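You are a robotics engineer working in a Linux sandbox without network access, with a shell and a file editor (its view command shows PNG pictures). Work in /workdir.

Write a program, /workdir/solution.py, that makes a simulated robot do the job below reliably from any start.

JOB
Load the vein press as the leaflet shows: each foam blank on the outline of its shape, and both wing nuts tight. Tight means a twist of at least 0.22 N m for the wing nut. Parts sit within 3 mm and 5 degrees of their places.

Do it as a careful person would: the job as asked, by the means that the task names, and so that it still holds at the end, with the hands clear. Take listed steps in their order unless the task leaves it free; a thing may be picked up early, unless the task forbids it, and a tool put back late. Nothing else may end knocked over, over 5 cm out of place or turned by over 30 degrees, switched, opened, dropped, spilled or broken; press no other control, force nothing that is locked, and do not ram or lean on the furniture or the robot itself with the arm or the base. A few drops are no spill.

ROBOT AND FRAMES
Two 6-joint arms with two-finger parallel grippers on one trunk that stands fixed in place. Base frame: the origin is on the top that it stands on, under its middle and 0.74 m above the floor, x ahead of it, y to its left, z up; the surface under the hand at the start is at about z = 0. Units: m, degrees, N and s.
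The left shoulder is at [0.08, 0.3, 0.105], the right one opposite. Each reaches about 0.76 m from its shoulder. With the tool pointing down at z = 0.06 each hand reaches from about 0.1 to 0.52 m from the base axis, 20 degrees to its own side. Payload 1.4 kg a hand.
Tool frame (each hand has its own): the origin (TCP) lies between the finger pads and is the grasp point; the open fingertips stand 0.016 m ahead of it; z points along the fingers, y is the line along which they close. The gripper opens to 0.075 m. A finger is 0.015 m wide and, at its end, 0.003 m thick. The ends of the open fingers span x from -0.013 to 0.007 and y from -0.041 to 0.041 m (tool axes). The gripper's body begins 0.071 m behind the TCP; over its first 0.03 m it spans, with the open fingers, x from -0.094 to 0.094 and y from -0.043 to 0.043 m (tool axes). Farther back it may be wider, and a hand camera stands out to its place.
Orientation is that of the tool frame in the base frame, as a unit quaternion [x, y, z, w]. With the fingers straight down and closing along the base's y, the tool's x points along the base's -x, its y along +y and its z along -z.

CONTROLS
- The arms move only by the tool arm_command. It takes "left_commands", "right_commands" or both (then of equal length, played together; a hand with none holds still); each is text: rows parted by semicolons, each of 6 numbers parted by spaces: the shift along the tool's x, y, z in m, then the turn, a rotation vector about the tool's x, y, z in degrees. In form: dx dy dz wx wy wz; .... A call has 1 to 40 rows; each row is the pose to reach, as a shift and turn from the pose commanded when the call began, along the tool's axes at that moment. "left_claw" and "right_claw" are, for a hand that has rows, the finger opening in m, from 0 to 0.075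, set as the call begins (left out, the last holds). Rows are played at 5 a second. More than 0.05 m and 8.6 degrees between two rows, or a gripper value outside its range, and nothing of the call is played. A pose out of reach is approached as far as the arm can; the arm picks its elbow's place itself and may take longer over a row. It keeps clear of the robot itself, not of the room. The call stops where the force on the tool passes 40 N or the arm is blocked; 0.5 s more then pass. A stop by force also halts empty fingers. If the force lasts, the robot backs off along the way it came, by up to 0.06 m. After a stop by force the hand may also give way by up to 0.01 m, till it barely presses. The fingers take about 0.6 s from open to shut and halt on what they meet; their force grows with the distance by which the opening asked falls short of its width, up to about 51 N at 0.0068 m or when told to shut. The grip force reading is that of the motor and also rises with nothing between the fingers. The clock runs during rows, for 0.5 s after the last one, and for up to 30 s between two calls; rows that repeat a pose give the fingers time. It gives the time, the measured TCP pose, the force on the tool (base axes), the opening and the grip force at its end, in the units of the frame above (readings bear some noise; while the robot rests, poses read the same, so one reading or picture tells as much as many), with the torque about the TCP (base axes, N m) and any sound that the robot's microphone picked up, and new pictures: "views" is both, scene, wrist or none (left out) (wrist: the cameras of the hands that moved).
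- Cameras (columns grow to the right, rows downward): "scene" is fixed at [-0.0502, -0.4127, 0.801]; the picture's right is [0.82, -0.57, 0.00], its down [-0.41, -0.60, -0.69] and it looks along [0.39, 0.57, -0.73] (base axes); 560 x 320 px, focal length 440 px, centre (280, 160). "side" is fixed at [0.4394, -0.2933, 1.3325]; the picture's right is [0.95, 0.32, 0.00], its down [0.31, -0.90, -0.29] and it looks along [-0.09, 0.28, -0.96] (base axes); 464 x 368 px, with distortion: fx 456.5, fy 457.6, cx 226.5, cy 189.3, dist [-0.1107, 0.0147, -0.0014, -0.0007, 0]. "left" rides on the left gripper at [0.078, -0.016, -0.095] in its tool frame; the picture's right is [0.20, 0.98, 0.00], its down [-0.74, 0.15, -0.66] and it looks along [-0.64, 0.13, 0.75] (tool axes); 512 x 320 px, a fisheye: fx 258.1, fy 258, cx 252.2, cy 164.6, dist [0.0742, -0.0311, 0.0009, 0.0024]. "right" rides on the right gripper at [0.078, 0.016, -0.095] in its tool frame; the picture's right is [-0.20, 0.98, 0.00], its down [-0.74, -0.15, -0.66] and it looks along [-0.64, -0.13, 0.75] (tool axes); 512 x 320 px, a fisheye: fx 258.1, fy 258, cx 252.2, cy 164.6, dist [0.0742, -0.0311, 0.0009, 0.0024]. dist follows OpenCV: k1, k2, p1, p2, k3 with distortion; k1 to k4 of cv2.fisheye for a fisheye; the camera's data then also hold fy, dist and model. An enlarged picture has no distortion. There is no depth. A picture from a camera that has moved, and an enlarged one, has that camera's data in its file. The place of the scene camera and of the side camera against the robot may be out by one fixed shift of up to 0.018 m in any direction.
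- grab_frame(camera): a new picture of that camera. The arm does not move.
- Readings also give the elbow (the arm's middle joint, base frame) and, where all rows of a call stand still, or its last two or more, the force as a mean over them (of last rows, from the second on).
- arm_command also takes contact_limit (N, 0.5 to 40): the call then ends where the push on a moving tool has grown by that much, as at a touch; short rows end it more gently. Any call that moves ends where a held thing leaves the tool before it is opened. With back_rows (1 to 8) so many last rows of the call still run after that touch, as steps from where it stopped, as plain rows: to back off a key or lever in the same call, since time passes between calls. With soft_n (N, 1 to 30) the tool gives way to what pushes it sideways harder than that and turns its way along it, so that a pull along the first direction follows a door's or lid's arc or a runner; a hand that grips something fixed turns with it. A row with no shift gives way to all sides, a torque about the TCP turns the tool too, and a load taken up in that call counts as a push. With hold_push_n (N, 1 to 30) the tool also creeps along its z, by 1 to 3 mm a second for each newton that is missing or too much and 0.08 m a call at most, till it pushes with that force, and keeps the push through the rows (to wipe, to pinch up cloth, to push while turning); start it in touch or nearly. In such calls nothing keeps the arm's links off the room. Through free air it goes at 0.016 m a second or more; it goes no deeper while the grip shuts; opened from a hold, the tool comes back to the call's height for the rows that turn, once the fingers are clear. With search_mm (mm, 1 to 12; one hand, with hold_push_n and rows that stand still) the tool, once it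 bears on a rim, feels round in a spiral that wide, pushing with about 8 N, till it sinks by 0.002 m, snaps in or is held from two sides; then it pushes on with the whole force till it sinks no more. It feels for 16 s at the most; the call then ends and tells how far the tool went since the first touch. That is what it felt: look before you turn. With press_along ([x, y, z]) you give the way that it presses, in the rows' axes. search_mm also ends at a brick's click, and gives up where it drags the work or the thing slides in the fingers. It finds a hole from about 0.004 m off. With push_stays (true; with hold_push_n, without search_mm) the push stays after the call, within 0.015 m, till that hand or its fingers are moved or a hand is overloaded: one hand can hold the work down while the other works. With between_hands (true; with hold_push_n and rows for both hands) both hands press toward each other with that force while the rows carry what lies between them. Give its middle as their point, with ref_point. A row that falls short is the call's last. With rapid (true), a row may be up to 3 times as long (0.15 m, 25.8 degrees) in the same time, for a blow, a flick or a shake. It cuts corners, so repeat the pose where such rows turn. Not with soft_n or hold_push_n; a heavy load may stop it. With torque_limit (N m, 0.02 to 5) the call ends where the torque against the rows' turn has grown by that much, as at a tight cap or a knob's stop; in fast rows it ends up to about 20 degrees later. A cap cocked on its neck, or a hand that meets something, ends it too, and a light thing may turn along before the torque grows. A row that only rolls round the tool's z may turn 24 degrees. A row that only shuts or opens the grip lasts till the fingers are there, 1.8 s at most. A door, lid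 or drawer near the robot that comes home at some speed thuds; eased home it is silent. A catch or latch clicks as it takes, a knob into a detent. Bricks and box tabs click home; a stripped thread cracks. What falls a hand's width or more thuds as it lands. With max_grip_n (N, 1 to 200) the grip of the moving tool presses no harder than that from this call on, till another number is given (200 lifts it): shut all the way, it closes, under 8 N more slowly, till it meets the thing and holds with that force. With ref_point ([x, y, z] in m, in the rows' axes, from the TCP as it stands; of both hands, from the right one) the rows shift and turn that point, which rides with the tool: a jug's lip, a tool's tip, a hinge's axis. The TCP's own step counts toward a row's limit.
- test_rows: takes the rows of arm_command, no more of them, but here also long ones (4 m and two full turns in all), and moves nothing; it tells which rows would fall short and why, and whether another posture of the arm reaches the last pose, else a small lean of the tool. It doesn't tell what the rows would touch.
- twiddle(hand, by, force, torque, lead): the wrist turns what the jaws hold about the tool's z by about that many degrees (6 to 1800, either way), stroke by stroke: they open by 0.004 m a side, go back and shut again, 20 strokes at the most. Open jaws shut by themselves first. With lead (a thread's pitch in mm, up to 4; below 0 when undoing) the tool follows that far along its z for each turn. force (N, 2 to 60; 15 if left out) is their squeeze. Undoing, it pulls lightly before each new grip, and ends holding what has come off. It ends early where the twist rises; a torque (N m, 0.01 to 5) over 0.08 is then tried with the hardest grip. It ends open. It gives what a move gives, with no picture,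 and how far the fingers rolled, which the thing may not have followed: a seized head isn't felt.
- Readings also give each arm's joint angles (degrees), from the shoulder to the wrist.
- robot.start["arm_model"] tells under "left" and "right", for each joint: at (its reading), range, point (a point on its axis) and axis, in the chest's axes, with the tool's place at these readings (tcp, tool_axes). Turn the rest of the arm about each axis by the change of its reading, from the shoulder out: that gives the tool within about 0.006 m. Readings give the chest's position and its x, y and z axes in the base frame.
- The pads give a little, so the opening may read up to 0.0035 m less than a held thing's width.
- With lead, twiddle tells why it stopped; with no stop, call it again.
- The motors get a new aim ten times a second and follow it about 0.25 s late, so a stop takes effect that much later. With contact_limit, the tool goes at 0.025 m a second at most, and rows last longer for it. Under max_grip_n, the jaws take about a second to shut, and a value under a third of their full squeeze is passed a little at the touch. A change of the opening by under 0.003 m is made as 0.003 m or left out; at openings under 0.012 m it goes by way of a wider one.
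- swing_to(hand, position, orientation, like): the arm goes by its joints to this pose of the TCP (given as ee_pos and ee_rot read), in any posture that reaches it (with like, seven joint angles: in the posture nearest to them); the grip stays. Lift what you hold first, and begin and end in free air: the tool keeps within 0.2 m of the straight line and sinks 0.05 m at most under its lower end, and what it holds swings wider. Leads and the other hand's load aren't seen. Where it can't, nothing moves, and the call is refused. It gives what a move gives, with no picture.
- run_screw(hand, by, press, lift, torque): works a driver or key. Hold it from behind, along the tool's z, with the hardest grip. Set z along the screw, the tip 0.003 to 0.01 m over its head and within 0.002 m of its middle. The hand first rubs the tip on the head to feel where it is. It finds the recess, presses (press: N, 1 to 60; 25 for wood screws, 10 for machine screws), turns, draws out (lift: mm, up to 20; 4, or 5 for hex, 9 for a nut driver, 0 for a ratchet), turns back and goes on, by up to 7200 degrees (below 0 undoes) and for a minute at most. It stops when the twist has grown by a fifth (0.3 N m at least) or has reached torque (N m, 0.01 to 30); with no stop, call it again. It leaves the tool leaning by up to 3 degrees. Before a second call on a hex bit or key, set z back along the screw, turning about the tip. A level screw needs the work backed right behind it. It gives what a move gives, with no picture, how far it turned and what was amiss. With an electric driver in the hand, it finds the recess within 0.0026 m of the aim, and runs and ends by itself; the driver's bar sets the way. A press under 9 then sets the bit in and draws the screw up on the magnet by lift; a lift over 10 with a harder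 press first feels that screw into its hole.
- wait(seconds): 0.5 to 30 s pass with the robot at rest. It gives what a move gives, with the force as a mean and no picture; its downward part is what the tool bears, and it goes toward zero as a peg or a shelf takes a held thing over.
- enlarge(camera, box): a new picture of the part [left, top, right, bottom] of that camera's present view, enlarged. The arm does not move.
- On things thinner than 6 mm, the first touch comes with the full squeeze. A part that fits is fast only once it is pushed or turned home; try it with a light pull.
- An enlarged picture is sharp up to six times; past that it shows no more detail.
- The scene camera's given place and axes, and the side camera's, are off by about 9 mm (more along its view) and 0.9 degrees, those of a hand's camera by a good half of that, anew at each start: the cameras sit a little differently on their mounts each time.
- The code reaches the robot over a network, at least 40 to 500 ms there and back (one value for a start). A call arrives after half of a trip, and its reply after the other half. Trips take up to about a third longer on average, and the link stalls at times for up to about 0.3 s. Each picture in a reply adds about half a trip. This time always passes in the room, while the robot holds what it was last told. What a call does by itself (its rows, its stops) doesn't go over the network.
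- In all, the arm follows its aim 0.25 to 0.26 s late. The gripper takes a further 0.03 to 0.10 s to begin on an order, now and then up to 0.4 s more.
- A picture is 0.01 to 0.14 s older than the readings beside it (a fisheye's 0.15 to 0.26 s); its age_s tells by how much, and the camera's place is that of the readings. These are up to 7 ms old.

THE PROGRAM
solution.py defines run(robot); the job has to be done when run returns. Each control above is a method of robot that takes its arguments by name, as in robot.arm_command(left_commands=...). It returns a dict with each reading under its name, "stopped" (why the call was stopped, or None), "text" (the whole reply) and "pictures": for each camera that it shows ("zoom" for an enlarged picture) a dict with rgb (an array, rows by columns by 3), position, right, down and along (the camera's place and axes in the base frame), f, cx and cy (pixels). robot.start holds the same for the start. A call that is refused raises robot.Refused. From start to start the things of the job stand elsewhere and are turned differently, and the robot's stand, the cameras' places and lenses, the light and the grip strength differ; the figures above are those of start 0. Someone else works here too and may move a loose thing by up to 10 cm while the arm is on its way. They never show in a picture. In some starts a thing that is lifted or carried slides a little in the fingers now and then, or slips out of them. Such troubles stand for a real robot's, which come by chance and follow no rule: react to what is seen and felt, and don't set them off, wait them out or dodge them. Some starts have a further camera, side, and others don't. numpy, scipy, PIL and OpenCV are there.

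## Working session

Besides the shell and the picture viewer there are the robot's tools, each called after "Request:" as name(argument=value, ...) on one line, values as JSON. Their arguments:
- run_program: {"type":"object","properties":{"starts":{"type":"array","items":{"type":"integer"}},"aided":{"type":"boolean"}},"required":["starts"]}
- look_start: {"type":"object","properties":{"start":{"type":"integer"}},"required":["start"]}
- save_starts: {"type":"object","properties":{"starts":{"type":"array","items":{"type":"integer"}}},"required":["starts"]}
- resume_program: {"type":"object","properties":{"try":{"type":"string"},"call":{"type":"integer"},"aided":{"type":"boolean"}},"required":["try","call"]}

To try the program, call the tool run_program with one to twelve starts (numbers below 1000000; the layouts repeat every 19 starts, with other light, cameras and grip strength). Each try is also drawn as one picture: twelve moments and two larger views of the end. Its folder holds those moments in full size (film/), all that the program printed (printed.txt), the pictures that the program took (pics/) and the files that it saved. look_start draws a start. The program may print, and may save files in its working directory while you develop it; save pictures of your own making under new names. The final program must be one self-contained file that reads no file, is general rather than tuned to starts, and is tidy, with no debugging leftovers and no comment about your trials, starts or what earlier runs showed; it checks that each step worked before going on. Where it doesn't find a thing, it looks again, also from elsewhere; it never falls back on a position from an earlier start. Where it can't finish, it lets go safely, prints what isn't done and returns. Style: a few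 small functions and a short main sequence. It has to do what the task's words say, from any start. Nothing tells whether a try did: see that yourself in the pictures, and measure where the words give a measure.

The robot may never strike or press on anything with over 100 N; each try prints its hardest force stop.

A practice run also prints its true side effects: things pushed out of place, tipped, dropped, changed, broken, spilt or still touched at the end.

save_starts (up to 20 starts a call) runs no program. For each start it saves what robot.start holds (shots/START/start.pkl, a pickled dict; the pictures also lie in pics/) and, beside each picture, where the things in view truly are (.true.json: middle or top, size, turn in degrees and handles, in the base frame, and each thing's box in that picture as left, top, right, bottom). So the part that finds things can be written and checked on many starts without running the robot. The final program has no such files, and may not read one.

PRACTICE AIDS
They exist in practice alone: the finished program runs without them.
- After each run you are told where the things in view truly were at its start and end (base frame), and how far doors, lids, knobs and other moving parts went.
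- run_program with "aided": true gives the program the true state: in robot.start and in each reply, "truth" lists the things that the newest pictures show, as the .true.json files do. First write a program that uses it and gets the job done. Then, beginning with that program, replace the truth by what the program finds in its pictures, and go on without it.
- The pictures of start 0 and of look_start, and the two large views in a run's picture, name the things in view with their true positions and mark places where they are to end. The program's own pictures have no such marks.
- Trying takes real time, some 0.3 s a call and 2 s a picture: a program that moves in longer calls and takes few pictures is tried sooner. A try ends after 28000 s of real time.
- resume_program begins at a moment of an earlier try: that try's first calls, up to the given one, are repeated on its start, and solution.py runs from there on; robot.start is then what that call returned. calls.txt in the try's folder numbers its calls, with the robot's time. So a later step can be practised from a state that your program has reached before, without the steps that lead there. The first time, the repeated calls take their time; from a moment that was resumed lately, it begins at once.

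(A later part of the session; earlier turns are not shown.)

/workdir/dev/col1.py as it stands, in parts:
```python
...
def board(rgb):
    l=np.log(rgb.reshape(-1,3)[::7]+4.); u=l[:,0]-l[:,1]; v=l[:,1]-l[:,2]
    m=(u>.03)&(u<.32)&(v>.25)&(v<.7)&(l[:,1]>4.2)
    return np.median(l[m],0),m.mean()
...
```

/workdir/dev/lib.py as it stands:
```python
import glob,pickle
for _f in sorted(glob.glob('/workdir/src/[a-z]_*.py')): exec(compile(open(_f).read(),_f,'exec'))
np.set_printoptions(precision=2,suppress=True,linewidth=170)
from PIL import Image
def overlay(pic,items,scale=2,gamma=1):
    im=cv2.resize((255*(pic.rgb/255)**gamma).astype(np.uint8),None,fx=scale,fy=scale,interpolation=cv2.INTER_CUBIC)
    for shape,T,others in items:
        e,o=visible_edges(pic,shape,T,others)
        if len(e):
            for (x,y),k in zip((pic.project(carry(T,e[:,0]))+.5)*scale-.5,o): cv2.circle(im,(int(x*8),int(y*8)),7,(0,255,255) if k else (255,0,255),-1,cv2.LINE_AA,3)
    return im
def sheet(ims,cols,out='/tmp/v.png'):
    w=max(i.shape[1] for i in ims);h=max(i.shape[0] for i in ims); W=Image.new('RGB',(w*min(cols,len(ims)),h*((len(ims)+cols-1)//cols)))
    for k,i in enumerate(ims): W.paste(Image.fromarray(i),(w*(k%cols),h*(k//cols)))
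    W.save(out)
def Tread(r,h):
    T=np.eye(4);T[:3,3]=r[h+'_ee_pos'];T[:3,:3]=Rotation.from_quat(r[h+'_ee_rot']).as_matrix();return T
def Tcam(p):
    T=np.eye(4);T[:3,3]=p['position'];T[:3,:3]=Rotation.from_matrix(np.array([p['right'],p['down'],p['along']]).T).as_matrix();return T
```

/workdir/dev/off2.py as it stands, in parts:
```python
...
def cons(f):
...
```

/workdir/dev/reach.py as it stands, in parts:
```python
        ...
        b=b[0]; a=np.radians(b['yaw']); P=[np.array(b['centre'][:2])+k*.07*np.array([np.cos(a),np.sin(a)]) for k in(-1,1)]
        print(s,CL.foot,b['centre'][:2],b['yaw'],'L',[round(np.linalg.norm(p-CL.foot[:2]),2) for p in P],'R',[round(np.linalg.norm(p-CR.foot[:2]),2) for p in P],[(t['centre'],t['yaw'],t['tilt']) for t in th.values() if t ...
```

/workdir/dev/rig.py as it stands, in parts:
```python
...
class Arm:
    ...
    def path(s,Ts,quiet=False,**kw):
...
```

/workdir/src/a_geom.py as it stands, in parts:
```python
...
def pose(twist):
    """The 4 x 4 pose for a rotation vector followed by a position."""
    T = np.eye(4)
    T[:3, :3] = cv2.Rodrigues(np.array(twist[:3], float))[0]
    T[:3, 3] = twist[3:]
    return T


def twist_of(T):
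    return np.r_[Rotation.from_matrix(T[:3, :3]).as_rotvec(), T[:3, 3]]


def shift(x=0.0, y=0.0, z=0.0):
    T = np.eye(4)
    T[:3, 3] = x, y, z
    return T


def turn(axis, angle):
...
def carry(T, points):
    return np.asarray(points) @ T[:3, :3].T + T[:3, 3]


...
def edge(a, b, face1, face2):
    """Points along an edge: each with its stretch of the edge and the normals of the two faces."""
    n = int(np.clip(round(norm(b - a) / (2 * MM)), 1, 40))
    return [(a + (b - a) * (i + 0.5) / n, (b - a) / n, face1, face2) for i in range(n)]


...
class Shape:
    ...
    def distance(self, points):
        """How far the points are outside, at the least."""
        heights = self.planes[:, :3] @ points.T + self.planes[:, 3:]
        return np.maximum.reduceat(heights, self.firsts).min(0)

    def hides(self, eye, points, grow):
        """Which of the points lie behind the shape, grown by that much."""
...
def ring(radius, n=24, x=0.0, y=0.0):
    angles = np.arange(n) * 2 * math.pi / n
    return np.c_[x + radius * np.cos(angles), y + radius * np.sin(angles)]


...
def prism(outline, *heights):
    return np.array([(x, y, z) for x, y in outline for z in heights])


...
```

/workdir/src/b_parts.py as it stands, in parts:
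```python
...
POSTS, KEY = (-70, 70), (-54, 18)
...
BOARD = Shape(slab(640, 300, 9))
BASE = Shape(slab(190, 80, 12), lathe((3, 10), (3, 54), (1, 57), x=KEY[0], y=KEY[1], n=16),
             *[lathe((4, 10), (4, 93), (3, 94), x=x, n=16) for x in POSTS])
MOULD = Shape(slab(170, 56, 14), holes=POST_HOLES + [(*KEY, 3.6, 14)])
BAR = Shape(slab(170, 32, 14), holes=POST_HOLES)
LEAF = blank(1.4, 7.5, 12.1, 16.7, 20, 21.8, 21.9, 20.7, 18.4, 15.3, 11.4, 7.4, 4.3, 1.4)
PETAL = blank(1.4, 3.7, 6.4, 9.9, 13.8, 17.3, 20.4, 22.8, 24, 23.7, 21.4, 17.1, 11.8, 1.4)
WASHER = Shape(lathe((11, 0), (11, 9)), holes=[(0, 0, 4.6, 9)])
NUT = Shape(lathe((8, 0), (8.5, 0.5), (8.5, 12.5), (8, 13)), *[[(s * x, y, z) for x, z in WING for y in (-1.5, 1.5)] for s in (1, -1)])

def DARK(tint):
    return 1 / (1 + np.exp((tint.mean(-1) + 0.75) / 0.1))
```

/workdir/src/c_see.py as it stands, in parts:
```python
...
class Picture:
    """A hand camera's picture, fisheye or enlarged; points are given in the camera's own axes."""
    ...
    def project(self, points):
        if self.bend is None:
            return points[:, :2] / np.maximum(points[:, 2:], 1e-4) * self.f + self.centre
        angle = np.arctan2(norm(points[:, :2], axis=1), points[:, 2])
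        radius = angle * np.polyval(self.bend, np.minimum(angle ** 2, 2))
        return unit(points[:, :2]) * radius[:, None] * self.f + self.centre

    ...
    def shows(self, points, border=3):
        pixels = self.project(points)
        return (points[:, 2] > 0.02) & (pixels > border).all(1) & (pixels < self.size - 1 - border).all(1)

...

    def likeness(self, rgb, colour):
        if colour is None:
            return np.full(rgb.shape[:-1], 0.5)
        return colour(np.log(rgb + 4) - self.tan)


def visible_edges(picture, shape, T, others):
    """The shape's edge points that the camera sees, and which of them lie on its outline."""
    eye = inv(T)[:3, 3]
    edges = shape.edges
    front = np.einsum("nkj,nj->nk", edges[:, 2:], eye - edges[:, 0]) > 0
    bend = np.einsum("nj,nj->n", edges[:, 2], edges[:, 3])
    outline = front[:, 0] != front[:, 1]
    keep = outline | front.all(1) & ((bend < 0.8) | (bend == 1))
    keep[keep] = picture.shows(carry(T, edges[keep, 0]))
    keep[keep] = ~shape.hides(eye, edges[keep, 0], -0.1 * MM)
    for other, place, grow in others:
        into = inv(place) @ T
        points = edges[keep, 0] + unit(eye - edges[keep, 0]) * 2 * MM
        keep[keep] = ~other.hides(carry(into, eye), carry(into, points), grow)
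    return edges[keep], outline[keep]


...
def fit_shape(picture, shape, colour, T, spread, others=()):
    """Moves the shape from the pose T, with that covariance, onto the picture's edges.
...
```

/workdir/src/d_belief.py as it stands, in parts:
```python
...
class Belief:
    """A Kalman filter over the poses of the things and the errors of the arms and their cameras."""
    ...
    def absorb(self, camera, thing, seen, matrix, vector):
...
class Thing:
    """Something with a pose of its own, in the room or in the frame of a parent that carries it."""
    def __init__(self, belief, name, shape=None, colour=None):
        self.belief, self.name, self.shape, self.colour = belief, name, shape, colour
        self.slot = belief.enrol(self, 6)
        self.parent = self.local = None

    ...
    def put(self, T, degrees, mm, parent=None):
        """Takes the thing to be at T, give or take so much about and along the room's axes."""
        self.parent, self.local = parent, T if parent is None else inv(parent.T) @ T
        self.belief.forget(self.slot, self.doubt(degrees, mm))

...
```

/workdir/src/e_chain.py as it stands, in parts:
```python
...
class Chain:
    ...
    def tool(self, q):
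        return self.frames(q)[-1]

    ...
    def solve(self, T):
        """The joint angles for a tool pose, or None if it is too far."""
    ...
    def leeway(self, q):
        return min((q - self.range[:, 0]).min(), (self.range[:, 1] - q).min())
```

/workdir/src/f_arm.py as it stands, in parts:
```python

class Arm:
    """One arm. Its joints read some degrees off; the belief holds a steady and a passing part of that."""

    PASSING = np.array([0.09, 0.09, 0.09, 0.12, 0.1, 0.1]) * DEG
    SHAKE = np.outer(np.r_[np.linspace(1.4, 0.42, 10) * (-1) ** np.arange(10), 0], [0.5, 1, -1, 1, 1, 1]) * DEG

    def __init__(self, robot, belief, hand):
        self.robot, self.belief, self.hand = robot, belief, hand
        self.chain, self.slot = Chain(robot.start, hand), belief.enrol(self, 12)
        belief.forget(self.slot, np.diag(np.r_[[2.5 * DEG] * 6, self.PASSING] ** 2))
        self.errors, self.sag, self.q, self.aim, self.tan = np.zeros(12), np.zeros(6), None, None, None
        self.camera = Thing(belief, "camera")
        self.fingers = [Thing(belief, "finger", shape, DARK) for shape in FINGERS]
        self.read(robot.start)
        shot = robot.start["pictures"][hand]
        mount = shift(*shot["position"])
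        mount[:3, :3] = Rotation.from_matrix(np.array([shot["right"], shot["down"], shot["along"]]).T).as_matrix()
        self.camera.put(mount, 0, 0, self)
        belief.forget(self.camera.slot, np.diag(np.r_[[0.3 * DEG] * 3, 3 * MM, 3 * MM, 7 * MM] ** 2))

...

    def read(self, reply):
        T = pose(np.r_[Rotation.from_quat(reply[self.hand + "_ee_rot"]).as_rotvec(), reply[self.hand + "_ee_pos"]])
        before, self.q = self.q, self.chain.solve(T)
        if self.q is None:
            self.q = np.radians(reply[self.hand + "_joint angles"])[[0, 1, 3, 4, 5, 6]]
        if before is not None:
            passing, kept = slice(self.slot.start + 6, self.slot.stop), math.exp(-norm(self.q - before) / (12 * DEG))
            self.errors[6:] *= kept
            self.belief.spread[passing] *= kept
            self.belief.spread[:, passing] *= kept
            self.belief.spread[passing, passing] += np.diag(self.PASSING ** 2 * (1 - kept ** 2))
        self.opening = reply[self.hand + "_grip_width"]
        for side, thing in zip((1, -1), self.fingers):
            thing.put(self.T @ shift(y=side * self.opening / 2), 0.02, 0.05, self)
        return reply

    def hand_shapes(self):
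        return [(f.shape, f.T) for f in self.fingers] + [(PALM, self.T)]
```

```bash
cd /workdir/dev && sed -i 's/PASSING = np.array(\[0.09, 0.09, 0.09, 0.12, 0.1, 0.1\]) \* DEG/PASSING = np.array([0.25, 0.2, 0.2, 0.3, 0.25, 0.25]) * DEG/; s|(12 \* DEG))|(80 * DEG))|' ../src/f_arm.py && cat > col2.py <<'E'
import off2; from off2 import *
off2.V=False
S=collections.defaultdict(list)
for f in sorted(glob.glob('../runs/010_*/log.pkl')):
    for pic,th,T,others,q in cons(f):
        if q<.9: continue
        sh=th.shape; top=sh.corners[:,2].max() if sh is not BASE else .012
        if th.name=='finger': continue
        lo,hi=sh.corners.min(0),sh.corners.max(0); P=np.random.rand(300,3)*(hi-lo)+lo; P[:,2]=top-.0001
        P=P[sh.distance(P*[1.25,1.35,1])<0]
        if sh is WASHER: P=P[norm(P[:,:2],axis=1)>.006]
        ok=pic.shows(carry(T,P),6); eye=inv(T)[:3,3]
        for o,pl,g in others: I=inv(pl)@T; ok&=~o.hides(carry(I,eye),carry(I,P+[0,0,.002]),.004)
        if ok.sum()<10: continue
        l=np.log(pic.at(pic.project(carry(T,P[ok]))[None])[0]+4)-pic.tan
        S[th.name].append(np.c_[l[:,0]-l[:,1],l[:,1]-l[:,2],l.mean(1)][:60])
for k,v in S.items(): a=np.concatenate(v); print('%-18s'%k,len(v),*np.percentile(a,[2,15,50,85,98],axis=0).T)
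pickle.dump(S,open('/tmp/cols.pkl','wb'))
E
python3 col2.py | grep -v 010_; python3 - <<'E'
import sys; sys.path.insert(0,'/workdir/dev')
from lib import *
ims=[]
for s,k in ((13,2),(21,2),(3,4),(24,5)):
    log=pickle.load(open(f'/workdir/runs/010_start{s}/log.pkl','rb')); P=[Picture(list(r['pictures'].values())[0]) for n,kw,r in log if n=='grab_frame'][k]
    l=np.log(P.rgb+4)-P.tan; ims.append(P.rgb.astype('uint8'))
    for c in (l[...,0]-l[...,1],l[...,1]-l[...,2]): ims.append(cv2.applyColorMap(np.clip(128+c*256,0,255).astype('uint8'),cv2.COLORMAP_TURBO)[...,::-1].copy())
sheet(ims,3)
E
```

```text
teal mould         30 [-0.84 -0.79 -0.76 -0.71 -0.66] [-0.31 -0.3  -0.29 -0.28 -0.28] [-0.44 -0.3  -0.17 -0.1  -0.04]
cream mould        25 [-0.13 -0.12 -0.11 -0.1  -0.07] [-0.18 -0.17 -0.16 -0.14 -0.09] [-0.13  0.16  0.28  0.35  0.39]
press base         27 [-0.27 -0.25 -0.23 -0.22 -0.15] [-0.44 -0.42 -0.4  -0.38 -0.31] [-0.95 -0.52 -0.39 -0.28 -0.21]
clamp bar          14 [-0.18 -0.17 -0.17 -0.16 -0.15] [-0.36 -0.35 -0.33 -0.32 -0.3 ] [-0.05  0.02  0.27  0.45  0.54]
press work board   44 [-0.02 -0.01  0.    0.01  0.03] [-0.03 -0.02  0.    0.02  0.04] [-0.28 -0.12  0.01  0.09  0.14]
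blue mould         24 [-0.54 -0.5  -0.45 -0.4  -0.33] [-0.75 -0.73 -0.7  -0.65 -0.61] [-0.37 -0.25 -0.12  0.01  0.1 ]
foam leaf blank    20 [-1.53 -1.49 -1.41 -1.3  -1.24] [0.43 0.46 0.5  0.52 0.55] [-0.86 -0.8  -0.74 -0.68 -0.63]
foam petal blank   32 [1.46 1.55 1.72 1.86 1.94] [-0.85 -0.8  -0.72 -0.62 -0.57] [-0.95 -0.89 -0.8  -0.73 -0.65]
thick washer       26 [-0.18 -0.16 -0.14 -0.11 -0.06] [-0.36 -0.33 -0.31 -0.26 -0.17] [-1.07 -0.97 -0.88 -0.81 -0.76]
```

View /tmp/v.png

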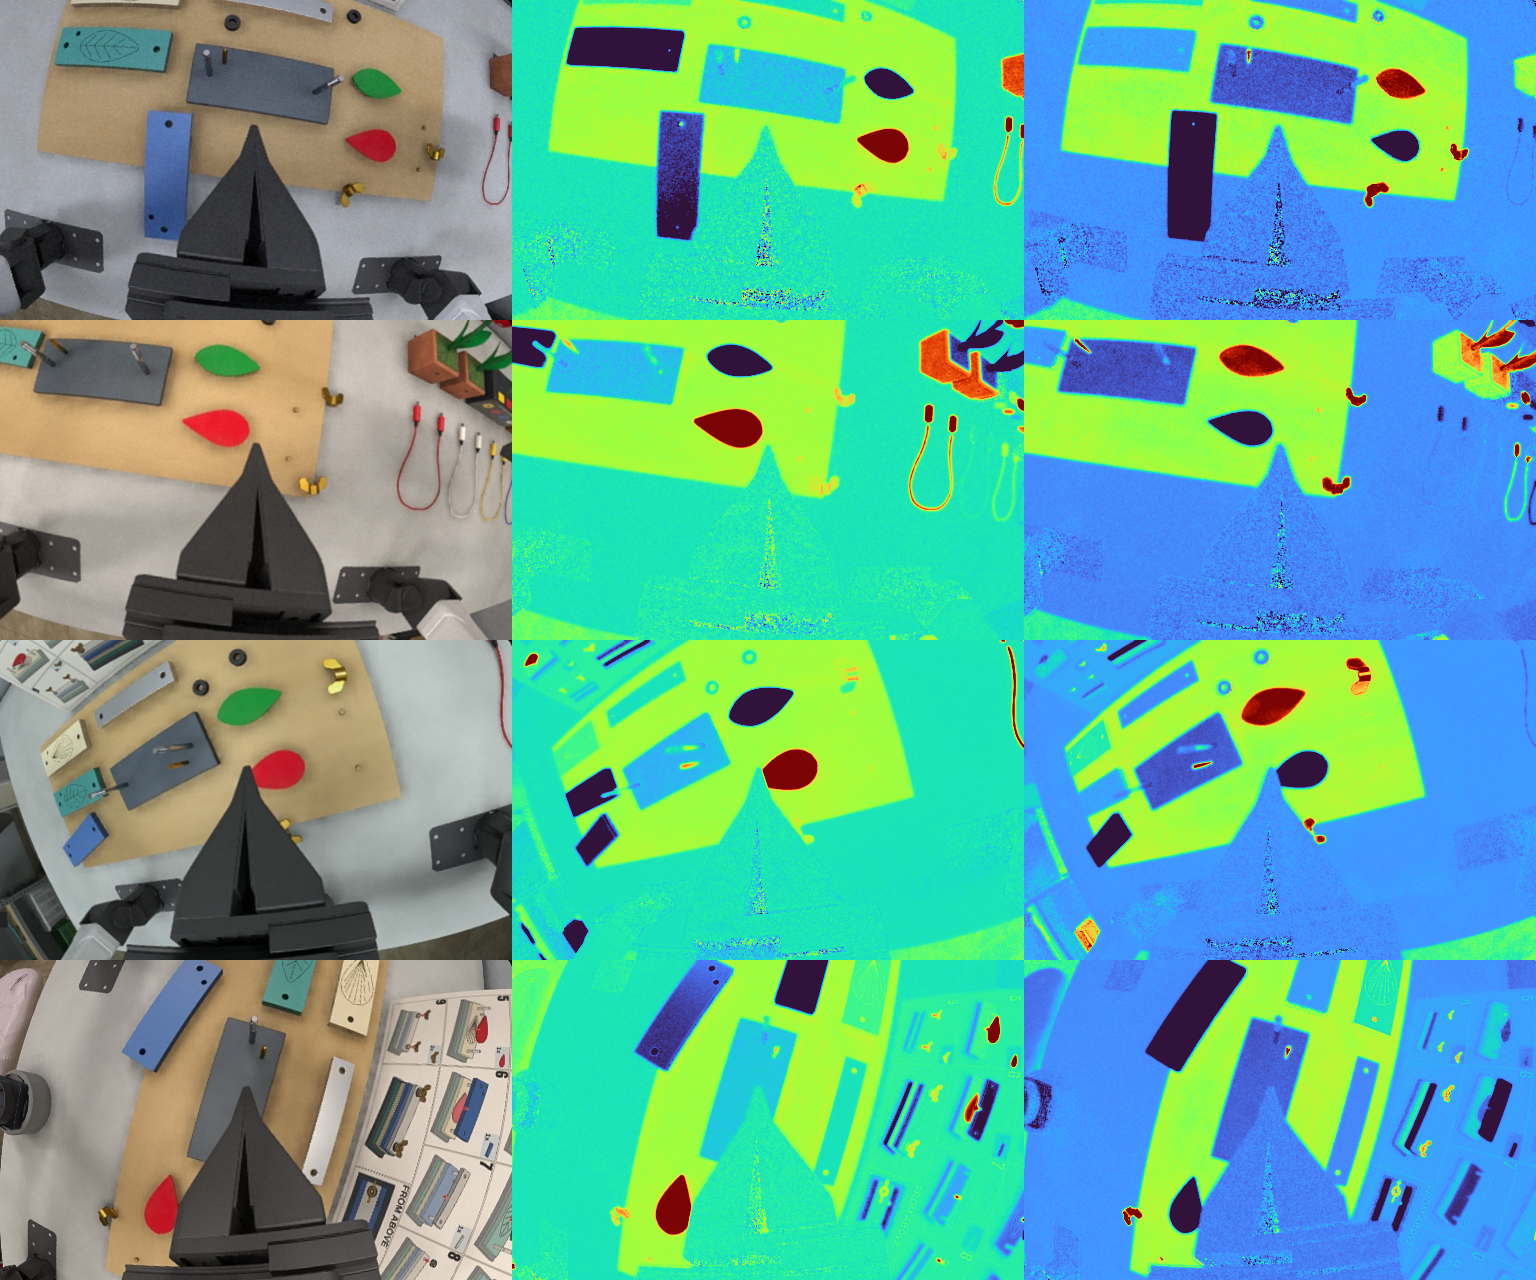

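```bash
cd /workdir/src && python3 - <<'E'
s=open('b_parts.py').read()
s=s[:s.index('\n\ndef DARK')]+'''
UPRIGHT = np.eye(4)
LYING = shift(z=8.5 * MM) @ turn("x", 90 * DEG) @ shift(z=-12 * MM)

# Colours against the board's, as ranges of log(red / green), log(green / blue) and log(brightness).
TAN = (-0.06, 0.07), (-0.09, 0.12), (-1.0, 0.6)
SLATE = (-0.45, -0.17), (-0.65, -0.33), (-1.4, -0.02)
TEAL = (-1.5, -0.35), (-0.5, 0.1), (-1.5, 0.5)
CREAM = (-0.19, -0.03), (-0.25, -0.06), (-0.7, 0.8)
BLUE = (-1.0, -0.2), (-1.4, -0.52), (-1.5, 0.5)
SILVER = (-0.27, -0.09), (-0.5, -0.23), (-0.45, 1.0)
GREEN = (-3.0, -0.6), (0.05, 2.0), (-2.0, 0.3)
RED = (0.7, 3.5), (-1.5, 0.1), (-2.0, 0.3)
BLACK = (-0.35, 0.08), (-0.55, 0.0), (-3.5, -0.62)
GOLD = (-0.15, 0.6), (0.15, 3.0), (-2.0, 0.8)
'''
open('b_parts.py','w').write(s)
s=open('c_see.py').read()
a=s.index('    def likeness('); b=s.index('def visible_edges')
s=s[:a]+'''    def likeness(self, rgb, colour):
        """From 0 to 1: how well the samples lie within the colour's ranges."""
        red, green, blue = np.moveaxis(np.log(rgb + 4) - self.tan, -1, 0)
        inside = [np.minimum(value - low, high - value) / soft for value, (low, high), soft in
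                  zip((red - green, green - blue, (red + green + blue) / 3), colour, (0.05, 0.07, 0.25))]
        return np.clip(0.5 + np.min(inside, 0), 0, 1)


'''+s[b:]
s=s.replace('turn_','step')
open('c_see.py','w').write(s)
s=open('f_arm.py').read().replace('DARK','BLACK')
s+='''
    def joints_for(self, T, leeway=3 * DEG):
        """The true joint angles for a tool pose, if the arm can be told to take them."""
        q = self.chain.solve(T)
        return q if q is not None and self.chain.leeway(q - self.offsets) > leeway else None

    def play(self, aims, claw=None, **options):
        """Commands these joint angles in turn. Raises Trouble if the arm is stopped on the way."""
        if claw is not None:
            options[self.hand + "_claw"] = float(claw)
        for first in range(0, len(aims), 40):
            origin, batch = inv(self.chain.tool(self.aim)), aims[first:first + 40]
            twists = [twist_of(origin @ self.chain.tool(q)) for q in batch]
            rows = ";".join(" ".join(f"{value:.6f}" for value in np.r_[t[3:], t[:3] / DEG]) for t in twists)
            reply = self.read(self.robot.arm_command(**{self.hand + "_commands": rows}, **options))
            self.aim = batch[-1]
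            if reply["stopped"] or any("out of reach" in key for key in reply):
                self.aim, self.adrift = self.q + self.sag, True
                raise Trouble(reply["stopped"] or "out of reach")
        return reply

    def aim_for(self, q):
        return np.clip(q - self.offsets + self.sag, *(self.chain.range + [1.6 * DEG, -1.6 * DEG]).T)

    def between(self, first, last, stride=35 * MM):
        """Even steps from one set of joint angles to another, short enough for rows."""
        tools = [self.chain.tool(q) for q in np.linspace(first, last, 9)]
        steps = np.array([twist_of(inv(a) @ b) for a, b in zip(tools, tools[1:])])
        count = 8 * max(norm(steps[:, 3:], axis=1).max() / stride, norm(steps[:, :3], axis=1).max() / (7.5 * DEG))
        return list(np.linspace(first, last, int(count) + 2)[1:])

    def route(self, corners, stride=35 * MM, pause=0):
        """The aims that lead through these true joint angles."""
        aims = [self.aim]
        for q in corners:
            aims += self.between(aims[-1], self.aim_for(q), stride)
            aims += aims[-1:] * pause
        return aims[1:]

    def line(self, T, stride=10 * MM):
        """The aims that lead the tool straight to the pose T."""
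        start = self.chain.tool(self.aim + self.offsets - self.sag)
        twist = twist_of(inv(start) @ T)
        count = int(max(norm(twist[3:]) / stride, norm(twist[:3]) / (7 * DEG))) + 1
        corners = [self.chain.solve(start @ pose(twist * (i + 1) / count)) for i in range(count)]
        if any(q is None for q in corners):
            raise Trouble("out of reach")
        return self.route(corners)

    def slide(self, T, stride=10 * MM, shake=1.0, **options):
        """Goes straight to T and works off the joints' friction there by a fading shake."""
        aims = self.line(T, stride)
        return self.play(aims + (list(aims[-1] + shake * self.SHAKE) if shake else []), **options)

    def settle(self, T, within=0.7 * MM, **options):
        """Comes to rest at T in free air, learning how far the joints hang back."""
        for _ in range(4):
            self.slide(T, **options)
            self.sag += np.clip(0.7 * (self.aim - self.q - self.sag), -0.6 * DEG, 0.6 * DEG)
            if norm(self.T[:3, 3] - T[:3, 3]) < within:
                break

    def swing(self, q):
        """Goes by the robot's own planning, which also makes the command known again."""
        self.aim = self.aim_for(q)
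        T = self.chain.tool(self.aim)
        self.read(self.robot.swing_to(hand=self.hand, position=T[:3, 3].tolist(),
                                      orientation=Rotation.from_matrix(T[:3, :3]).as_quat().tolist()))
        self.adrift = False

    def grip(self, opening, force=200):
        self.play([self.aim] * 7, claw=opening, max_grip_n=force)

    def shoot(self, point=None, radius=None):
        """A picture from the hand's camera, enlarged round a point in the room if one is given."""
        if point is None:
            self.wide = picture = Picture(self.robot.grab_frame(camera=self.hand)["pictures"][self.hand], self.wide.tan)
            return picture
        local = carry(inv(self.camera.T), [point])
        half = np.clip(radius / norm(local) * self.wide.f[0], 45, 150)
        middle = np.clip(self.wide.project(local)[0], 20, self.wide.size - 20)
        extent = np.minimum(half, np.minimum(middle, self.wide.size - middle))
        box_ = np.r_[middle - extent, middle + extent].round().astype(int).tolist()
        picture = Picture(self.robot.enlarge(camera=self.hand, box=box_)["pictures"]["zoom"])
        picture.tan = self.wide.tan
        return picture
'''
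s=s.replace('''        self.errors, self.sag, self.q, self.aim, self.tan = np.zeros(12), np.zeros(6), None, None, None
''','''        self.errors, self.sag, self.q, self.adrift = np.zeros(12), np.zeros(6), None, True
''').replace('''        shot = robot.start["pictures"][hand]
''','''        shot = robot.start["pictures"][hand]
        self.aim, self.wide = self.q, Picture(shot)
''')
s=s.replace('''    def read(self, reply):
        T = pose(np.r_[Rotation.from_quat(reply[self.hand + "_ee_rot"]).as_rotvec(), reply[self.hand + "_ee_pos"]])
''','''    def read(self, reply):
        self.reply = reply
        T = pose(np.r_[Rotation.from_quat(reply[self.hand + "_ee_rot"]).as_rotvec(), reply[self.hand + "_ee_pos"]])
''')
s=s.replace('''

class Arm:''','''

class Trouble(Exception):
    """A step did not go as it should."""


class Arm:''',1)
open('f_arm.py','w').write(s)
E
cat > g_scene.py <<'E'


# ---------------------------------------------------------------- finding and following the parts

def stencil(shape, T, cell):
    """The shape's footprint in the pose T as a kernel: positive within, negative round it."""
    reach = int(shape.radius / cell) + 6
    x, y = np.mgrid[-reach:reach + 1, -reach:reach + 1] * cell
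    level = min(carry(T, shape.corners)[:, 2].max() / 2, 8.5 * MM)
    gap = shape.distance(carry(inv(T), np.c_[x.ravel(), y.ravel(), np.full(x.size, level)])).reshape(x.shape) / cell
    within, around = gap < 0, (gap > 1) & (gap < 4)
    return np.float32(within / within.sum() - around / around.sum()) / 2


def mismatch(T, spread, seen, matrix, vector):
    """Chi squared of a picture's evidence against what was believed."""
    pull = vector + matrix @ twist_of(inv(T) @ seen)
    return pull @ (np.linalg.pinv(matrix, 1e-10) - inv(inv(spread) + matrix)) @ pull


class Scene:
    """The board and the parts on it, as the hands' cameras show them."""

    def __init__(self, robot):
        self.belief = belief = Belief()
        self.arms = [Arm(robot, belief, hand) for hand in ("left", "right")]
        self.board = Thing(belief, "board", BOARD, TAN)
        self.base = Thing(belief, "press base", BASE, SLATE)
        self.teal, self.cream, self.blue = [Thing(belief, name + " mould", MOULD, colour) for name, colour in
                                            (("teal", TEAL), ("cream", CREAM), ("blue", BLUE))]
        self.leaf, self.petal = Thing(belief, "leaf blank", LEAF, GREEN), Thing(belief, "petal blank", PETAL, RED)
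        self.bar = Thing(belief, "clamp bar", BAR, SILVER)
        self.washers = [Thing(belief, "washer", WASHER, BLACK) for _ in POSTS]
        self.nuts = [Thing(belief, "wing nut", NUT, GOLD) for _ in POSTS]
        self.parts = [self.base, self.teal, self.blue, self.cream, self.bar, self.leaf, self.petal,
                      *self.washers, *self.nuts]

    def known(self):
        return [part for part in self.parts if part.local is not None]

    def on_board(self, points, beyond=0.0):
        return (np.abs(carry(inv(self.board.T), points)[..., :2]) < BOARD.corners.max(0)[:2] + beyond).all(-1)

    def ahead(self):
        """A frame on the board's far edge whose x points away from the robot, to where the leaflet stands."""
        across = self.board.T @ turn("z", -math.copysign(90 * DEG, self.board.T[0, 1]) + math.pi)
        return across @ shift(x=BOARD.corners[:, 1].max())

    def hiders(self, arm, thing):
        camera = inv(arm.camera.T)
        hand = [] if thing in arm.fingers else arm.hand_shapes()
        return [(shape, camera @ T, 1.2 * MM) for shape, T in hand] + [
            (part.shape, camera @ part.T, 0.3 * MM) for part in self.known()
            if part is not thing and thing not in arm.fingers and not self.twins(part, thing)]

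    def twins(self, one, other):
        """Whether the two are loose parts that look alike."""
        return one.colour is other.colour and one.parent is not self.base

    def lay(self, thing, T):
        """Takes a loose part to rest near the pose T, on the board, on the table or across the edge."""
        if self.board.local is None:
            return thing.put(T, (2, 2, 10), (30, 30, 3))
        rest = LYING if thing.shape is NUT and abs(T[2, 2]) < 0.7 else UPRIGHT
        flat = inv(self.board.T) @ T @ inv(rest)
        over = self.on_board(carry(T, thing.shape.corners), -2 * MM).mean()
        T = self.board.T @ shift(*flat[:2, 3], BOARD_TOP * (over > 0.3)) @ turn(
            "z", math.atan2(flat[1, 0], flat[0, 0])) @ rest
        tilt, height = (0.15, 0.3) if over == 1 else (5, 4)
        if thing.shape in (LEAF, PETAL):
            T, tilt, height = shift(z=6 * MM) @ T, 1.5, 4
        thing.put(T, (tilt, tilt, 10), (10, 10, height), self.board)
        if rest is LYING:
            self.belief.spread[thing.slot, thing.slot] += np.diag(np.r_[2 * DEG, 0, 12 * DEG, 0, 0.7 * MM, 0] ** 2)

    def track(self, arm, picture, thing, guess=None, enough=0.6):
        """Corrects the belief by the thing's edges in the picture. Gives how well they fit, None if out of sight."""
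        T, J = self.belief.between(arm.camera, thing)
        spread = J @ self.belief.spread @ J.T + 1e-12 * np.eye(6)
        wider = 3 * spread + np.diag([0.3 * DEG] * 3 + [0.6 * MM] * 3) ** 2
        fit = fit_shape(picture, thing.shape, thing.colour, T if guess is None else guess, wider, self.hiders(arm, thing))
        if fit is None:
            return None
        if fit[3] > enough:
            if mismatch(T, spread, *fit[:3]) > 40:
                self.belief.spread[thing.slot, thing.slot] += np.diag(twist_of(inv(T) @ fit[0]) ** 2)
            self.belief.absorb(arm.camera, thing, *fit[:3])
            if thing.shape in (BASE, MOULD) and thing.parent in (None, self.board):
                self.orient(arm, picture, thing)
        return fit[3]

    def orient(self, arm, picture, thing):
        """Turns a mould or the base end for end if its key shows at the other end."""
        T, marks = inv(arm.camera.T) @ thing.T, []
        height = 12 if thing is self.base else 14
        for sign in (1, -1):
            x, y = sign * np.array(KEY)
            points = carry(T, prism(np.r_[ring(1.5, 4, x, y), ring(7, 12, x, y)], height + 0.5) * MM)
            hidden = [shape.hides(inv(place)[:3, 3], carry(inv(place), points), grow).any()
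                      for shape, place, grow in self.hiders(arm, thing)]
            if any(hidden) or not picture.shows(points).all():
                marks.append(None)
                continue
            rgb = picture.at(picture.project(points)[None])[0]
            marks.append(norm(np.log(rgb[:4].mean(0) + 4) - np.log(np.median(rgb[4:], 0) + 4)))
        here, there = [0.3 if mark is None else min(mark, 0.6) for mark in marks]
        thing.keyed += here - there
        if thing.keyed < 0:
            signs = np.array([-1, -1, 1] * 2)
            self.belief.spread[thing.slot] *= signs[:, None]
            self.belief.spread[:, thing.slot] *= signs
            thing.local, thing.keyed = thing.local @ turn("z", math.pi), -thing.keyed

    def colour_map(self, shots, thing, points):
        """For points in the room: up to 1 where the pictures show the thing's colour, -1 where not, 0 where unseen."""
        total, count = np.zeros((2, len(points)), np.float32)
        for arm, reply, picture in shots:
            arm.read(reply)
            local = carry(inv(arm.camera.T), points)
            seen = picture.shows(local) & (norm(local, axis=1) < 2.2 * arm.camera.T[2, 3])
            for shape, T in arm.hand_shapes():
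                seen[seen] = ~shape.hides(carry(inv(T), arm.camera.T[:3, 3]), carry(inv(T), points[seen]), 2 * MM)
            rgb = picture.at(picture.project(local).reshape(200, -1, 2)).reshape(-1, 3)
            total += seen * (2 * picture.likeness(rgb, thing.colour) - 1)
            count += seen
        return total / np.maximum(count, 1)

    def candidates(self, shots, thing, most=3):
        """Poses at which the thing's footprint suits the colours on the table, the best first."""
        cell = max(1.5 * MM, thing.shape.radius / 25)
        x, y = np.meshgrid(np.arange(0.05, 0.62, cell), np.arange(200 * int(1.3 / cell / 200 + 1)) * cell - 0.55,
                           indexing="ij")
        points = np.c_[x.ravel(), y.ravel(), np.full(x.size, BOARD_TOP + 6 * MM)]
        colours = self.colour_map(shots, thing, points)
        if thing is not self.board:
            colours *= self.on_board(points, 0.17) & (carry(inv(self.ahead()), points)[:, 0] < 0.025)
        colours, scores, poses = colours.reshape(x.shape), [], []
        for rest in (LYING, UPRIGHT) if thing.shape is NUT else (UPRIGHT,):
            for angle in np.arange(0, 360, 360 if thing.shape is WASHER else 20 if thing.shape is NUT else 8) * DEG:
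                poses.append(turn("z", angle) @ rest)
                scores.append(cv2.filter2D(colours, -1, stencil(thing.shape, poses[-1], cell),
                                           borderType=cv2.BORDER_CONSTANT).ravel())
        best, free, found = np.argmax(scores, 0), np.max(scores, 0), []
        for twin in self.known():
            if twin is not thing and twin.colour is thing.colour:
                free[norm(points[:, :2] - carry(twin.T, twin.shape.middle)[:2], axis=1) < 0.015] = 0
        while free.max() > 0.35 and len(found) < most:
            at = free.argmax()
            found.append(shift(*points[at, :2], BOARD_TOP) @ poses[best[at]])
            free[norm(points - points[at], axis=1) < thing.shape.radius] = 0
        return found

    def spot(self, shot, thing):
        """Searches a picture for a loose part. Tells whether it is there."""
        arm, _, picture = shot
        fits, camera = [], inv(arm.camera.T)
        for T in self.candidates([shot], thing):
            yaws = range(0, 360, 45) if thing.shape is NUT else (0, 180) if thing.shape in (LEAF, PETAL) else (0,)
            for yaw in yaws:
                middle = shift(*carry(T, thing.shape.middle))
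                guess = camera @ middle @ turn("z", yaw * DEG) @ inv(middle) @ T
                spread = np.diag([3 * DEG, 3 * DEG, 6 * DEG] + [6 * MM] * 3) ** 2
                fit = fit_shape(picture, thing.shape, thing.colour, guess, spread, self.hiders(arm, thing))
                if fit:
                    fits.append((fit[3] * self.share_seen(arm, picture, thing, fit[0]), fit[0]))
        quality, seen = max(fits, key=lambda fit: fit[0], default=(0, None))
        if quality < 0.6:
            return False
        if thing.local is not None and thing.shape in (BASE, MOULD, BAR):
            T, J = self.belief.between(arm.camera, thing)
            seen = seen @ turn("z", math.pi * (seen[:3, 0] @ T[:3, 0] < 0))
            off = twist_of(inv(T) @ seen)
            if off @ inv(J @ self.belief.spread @ J.T + np.diag([2 * DEG] * 3 + [3 * MM] * 3) ** 2) @ off < 16:
                return (self.track(arm, picture, thing, seen) or 0) > 0.6
        self.lay(thing, arm.camera.T @ seen)
        thing.keyed = 0
        if (self.track(arm, picture, thing, seen) or 0) <= 0.6:
            thing.local = None
        return thing.local is not None

    def share_seen(self, arm, picture, thing, T):
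        """How much of the thing's outline the picture shows, with the thing at T from the camera."""
        eye, edges = inv(T)[:3, 3], thing.shape.edges
        front = np.einsum("nkj,nj->nk", edges[:, 2:], eye - edges[:, 0]) > 0
        whole = edges[front[:, 0] != front[:, 1]]
        whole = whole[~thing.shape.hides(eye, whole[:, 0], -0.1 * MM)]
        shown, outline = visible_edges(picture, thing.shape, T, self.hiders(arm, thing))
        return norm(shown[outline, 1], axis=1).sum() / norm(whole[:, 1], axis=1).sum()

    def take_stock(self, shots):
        """Finds the board and the parts in pictures from afar, and with them the arms' errors."""
        boards = self.candidates(shots, self.board, 1)
        if not boards:
            raise Trouble("the board is not in sight")
        self.board.put(shift(z=-BOARD_TOP) @ boards[0], (0.1, 0.1, 5), (30, 30, 1.5))
        for parts in (self.parts[:3], [self.board], self.parts):
            for shot in shots:
                arm, reply, picture = shot
                arm.read(reply)
                for part in parts:
                    sure = part is self.board or part.local is not None and self.unsure(arm, part) < 8 * MM
                    if sure:
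                        self.track(arm, picture, part)
                    else:
                        self.spot(shot, part)

    def unsure(self, arm, thing):
        J = self.belief.between(arm.camera, thing)[1][3:]
        return math.sqrt(np.trace(J @ self.belief.spread @ J.T))
E
sed -i 's/^UPRIGHT = np.eye(4)/BOARD_TOP = 9 * MM\nUPRIGHT = np.eye(4)/' b_parts.py
sed -i 's/        self.parent = self.local = None/        self.parent, self.local, self.keyed = None, None, 0.0/' d_belief.py
cd ../dev && cat > off3.py <<'E'
from lib import *
import sys,time
class Fake:
    def __init__(s,st): s.start=st
def alltruth(log):
    th={}
    for n,kw,r in log:
        for t in r.get('truth',[]): th[(t['name'],tuple(t['centre']))]=t
    return list(th.values())
def compare(S,tr):
    o=[]
    for p in [S.board]+S.parts:
        if p.local is None: o.append(p.name+' MISSING'); continue
        c=carry(p.T,p.shape.middle); ts=[t for t in tr if p.name.split()[0] in t['name'] and 'leaflet' not in t['name'] and 'yaw' in t and (p.name!='press base' or 'base' in t['name'])]
        if not ts: continue
        t=min(ts,key=lambda t:norm(t['centre']-c)); d=(c-t['centre'])*1e3
        if p is S.board: d[2]+=4.5
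        m=360 if p.shape in(BASE,MOULD,LEAF,PETAL) else 180
        y=(math.degrees(math.atan2(p.T[1,0],p.T[0,0]))-t['yaw']+m/2)%m-m/2
        o.append('%s %.0f %.0f %.0f'%(p.name[:5],*d)+('' if p.shape is WASHER else ' /%.0f'%y))
    return ', '.join(o)
if __name__=='__main__':
  for s in sys.argv[1:]:
    log=pickle.load(open(f'../runs/010_start{s}/log.pkl','rb')); t0=time.time(); S=Scene(Fake(log[0][2])); A={a.hand:a for a in S.arms}; shots=[]
    for n,kw,r in log:
        if 'left_ee_pos' in r: last=r
        if n in('grab_frame','enlarge'):
            a=A[kw['camera']]; a.read(last); pic=Picture(list(r['pictures'].values())[0],a.wide.tan)
            if n=='grab_frame': a.wide=pic; shots.append((a,last,pic))
            elif a.opening>.01:
                pic.tan=a.wide.tan; q=[S.track(a,pic,f) for f in a.fingers]
                if min(q)<.9: print('fingers',q)
    S.take_stock(shots)
    print(s,'%.0fs'%(time.time()-t0),[np.degrees(a.errors[:6]) for a in S.arms],'\n   ',compare(S,alltruth(log)))
    ims=[]
    for a,r,pic in shots:
        a.read(r); ims.append(overlay(pic,[(p.shape,inv(a.camera.T)@p.T,S.hiders(a,p)) for p in S.known()+[S.board]],1))
    sheet(ims,3)
E
python3 off3.py 0 3 7 9 12 13 18 21 24 29
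```

```text
0 18s [array([-0.72,  0.3 , -0.4 ,  0.95,  0.6 , -1.47]), array([ 1.59,  1.1 , -1.61, -0.28,  2.62,  0.31])] 
    board 1 4 -0 /1, press 1 6 1 /1, teal  -2 7 -1 /1, blue  -3 5 1 /1, cream 0 8 3 /0, clamp 1 7 -1 /1, leaf  5 7 -1 /1, petal 3 5 -1 /1, washe 2 7 -1, washe 3 7 -1, wing  1 3 -0 /1, wing  5 5 -0 /-0
3 17s [array([-1.93, -0.55,  1.28,  3.  ,  0.27, -1.41]), array([ 0.58,  0.36, -0.19, -0.28, -2.05, -0.56])] 
    board -7 8 -1 /2, press -7 8 -0 /2, teal  -14 12 -5 /2, blue  -17 8 -3 /2, cream -10 16 -7 /2, clamp -8 12 -1 /2, leaf  0 10 -2 /2, petal -2 6 -2 /2, washe -1 11 -2, washe -4 11 -2, wing  2 8 -2 /1, wing  -3 4 -3 /3
7 18s [array([-1.62,  0.25,  1.42,  2.41,  1.38,  3.94]), array([ 0.23, -0.32,  0.99, -0.77, -2.08, -0.76])] 
    board -7 7 -3 /2, press -5 6 -2 /2, teal  -11 10 -4 /2, blue  -6 4 -3 /2, cream -9 13 0 /2, clamp 3 12 -22 /1, leaf  2 8 -5 /2, petal -0 5 -4 /2, washe -1 10 -4, washe -3 11 -4, wing  3 9 -4 /1, wing  5 9 -4 /0
fingers [np.float64(0.8738131289590467), np.float64(0.9679510080185381)]
9 18s [array([ 0.68,  0.64, -0.55,  0.43, -0.89, -5.37]), array([ 0.69,  1.25, -1.34,  2.53,  4.07, -2.24])] 
    board -2 -4 -1 /-1, press -1 -2 0 /-1, teal  2 -1 -2 /-1, blue  -1 0 1 /-1, cream 4 -2 2 /-1, clamp -1 -4 -1 /-1, leaf  -2 -2 -3 /-1, petal -4 -2 -2 /-1, washe -2 -3 -2, washer MISSING, wing  -5 -5 -2 /-1, wing  -6 -2 -1 /-1
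12 14s [array([-0.53,  0.04, -0.25, -1.53, -5.37, -2.86]), array([-2.25,  0.  ,  0.73,  2.89,  2.28,  3.8 ])] 
    board 4 -110 -1 /-2, press 10 -10 -1 /-2, teal  18 -9 -3 /-2, blue  17 -5 -3 /-2, cream 19 -11 3 /-3, clamp 11 -13 3 /-2, leaf  6 -14 -2 /-2, petal 4 -11 -3 /-2, washe 6 -18 -2, washe 6 -17 -2, wing  -1 -8 -0 /-2, wing  -0 -9 -0 /-2
13 18s [array([-1.94,  0.55, -0.17, -0.18,  0.33,  1.58]), array([ 1.27,  0.35, -0.21, -3.76,  0.42, -1.3 ])] 
    board 12 8 -2 /1, press 14 7 -1 /1, teal  9 9 -2 /1, blue  11 4 -4 /1, cream 10 40 2 /-179, clamp bar MISSING, leaf  19 6 -5 /2, petal 17 3 -7 /1, washe 13 9 -2, washe 16 9 -3, wing  20 -1 -7 /2, wing  15 1 -7 /1
18 17s [array([-1.66,  0.35,  0.3 ,  0.55, -0.9 ,  0.19]), array([ 0.14,  0.12, -0.16, -1.72, -1.44, -2.38])] 
    board 4 4 -2 /1, press 3 6 -1 /1, teal  0 7 -2 /1, blue  -2 4 -1 /1, cream 2 9 2 /1, clamp 8 8 -6 /1, leaf  9 6 -4 /2, petal 7 4 -3 /1, washe 8 6 -3, washe 5 6 -3, wing  5 4 -1 /0, wing  10 4 -3 /0
21 20s [array([ 1.21, -0.36,  0.47, -4.45,  0.26,  2.86]), array([-0.94,  0.55, -0.29, -1.  ,  1.79, -2.19])] 
    board 20 -11 -2 /-2, press 20 -7 -2 /-2, teal  26 -6 -3 /-1, blue  25 -1 -1 /-1, cream 26 -8 -3 /-2, clamp 80 87 -3 /-7, leaf  16 -8 -4 /-2, petal 14 -7 -4 /-2, washe 15 -13 -3, washer MISSING, wing  9 -7 -2 /-1, wing  10 -9 -4 /-3
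fingers [np.float64(0.8852048697959561), np.float64(1.0)]
24 21s [array([-1.93, -0.16,  0.08, -1.03, -1.4 , -1.02]), array([ 1.08,  0.71, -1.11, -2.48,  1.43, -0.58])] 
    board 10 4 -1 /1, press 11 4 -0 /1, teal  8 6 -2 /1, blue  9 3 -1 /1, cream 10 7 3 /1, clamp 76 135 -9 /-1, leaf  16 5 -2 /1, petal 14 3 -2 /1, washe 12 5 -2, washer MISSING, wing  14 1 -1 /-1, wing  17 5 -1 /1
29 21s [array([ 0.71,  0.89, -1.28,  1.36,  3.44, -2.28]), array([ 0.54,  1.34, -1.33,  0.57,  0.  , -3.04])] 
    board 1 5 -1 /0, press 1 5 -0 /0, teal  -1 6 -1 /0, blue  -1 5 0 /0, cream 1 7 2 /0, clamp 1 6 -1 /0, leaf  4 5 -4 /0, petal 2 4 -3 /0, washe 3 5 -1, washe 2 6 -2, wing  4 5 -2 /2, wing  1 5 -1 /3
```

```bash
cd /workdir/src && python3 - <<'E'
s=open('g_scene.py').read()
s=s.replace('''        if self.board.local is None:
            return thing.put(T, (2, 2, 10), (30, 30, 3))
''','')
s=s.replace("thing.put(T, (tilt, tilt, 10), (10, 10, height), self.board)","thing.put(T, (tilt, tilt, 60), (200, 200, height), self.board)")
s=s.replace("(0.1, 0.1, 5), (30, 30, 1.5))","(0.1, 0.1, 60), (200, 200, 1.5))")
s=s.replace('''        wider = 3 * spread + np.diag([0.3 * DEG] * 3 + [0.6 * MM] * 3) ** 2
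''','''        widest = np.diag([3 * DEG] * 3 + [8 * MM] * 3) ** 2
        wider = inv(inv(3 * spread + np.diag([0.3 * DEG] * 3 + [0.6 * MM] * 3) ** 2) + inv(widest))
''')
open('g_scene.py','w').write(s)
E
cd ../dev && python3 off3.py 0 3 13 21
```

```text
0 28s [array([-4.24,  4.23, -3.01,  0.59,  0.78, -3.16]), array([ 2.25, -0.76,  0.87, -1.41,  2.79, -1.2 ])] 
    board 119 403 -0 /-5, press -5 5 0 /3, teal  -15 7 -0 /3, blue  -18 1 -2 /3, cream 15 27 -1 /2, clamp 79 189 -1 /3, leaf blank MISSING, petal blank MISSING, washe 26 16 -12, washer MISSING, wing  22 13 5 /3, wing nut MISSING
3 32s [array([ 6.73, -4.71,  5.13,  1.16, -0.34, -6.52]), array([-1.66,  1.73, -1.92,  0.46, -2.02,  0.08])] 
    board -78 -342 2 /-77, press 14 2 1 /-1, teal  405 -139 -19 /-11, blue  401 -49 -14 /-11, cream mould MISSING, clamp 14 1 -7 /-1, leaf  13 1 -1 /-1, petal 10 3 -3 /-1, washe 10 -1 1, washe -47 -32 -7, wing  9 -0 0 /-1, wing nut MISSING
13 18s [array([-2.18,  0.96, -0.55,  0.28,  0.19,  0.79]), array([ 1.08,  0.23, -0.06, -3.89,  0.25, -0.82])] 
    board 10 143 -0 /0, press 12 8 -1 /1, teal  9 9 -1 /1, blue  10 7 -1 /0, cream 12 15 -0 /0, clamp bar MISSING, leaf  17 7 -10 /1, petal 14 4 -10 /1, washe 11 9 -3, washe 14 9 -6, wing  17 -3 -15 /1, wing  13 3 -9 /1
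21 29s [array([ 0.78,  1.9 , -1.41, -4.93,  0.5 ,  2.24]), array([-2.38, -1.5 ,  1.24, -1.32,  1.79, -3.89])] 
    board -207 -145 -2 /-13, press 24 -14 7 /-2, teal  35 -2 -1 /-1, blue  4 28 9 /-2, cream mould MISSING, clamp bar MISSING, leaf blank MISSING, petal 20 -15 -2 /-1, washer MISSING, washer MISSING, wing  16 -14 -1 /-0, wing  17 -13 -2 /-1
```

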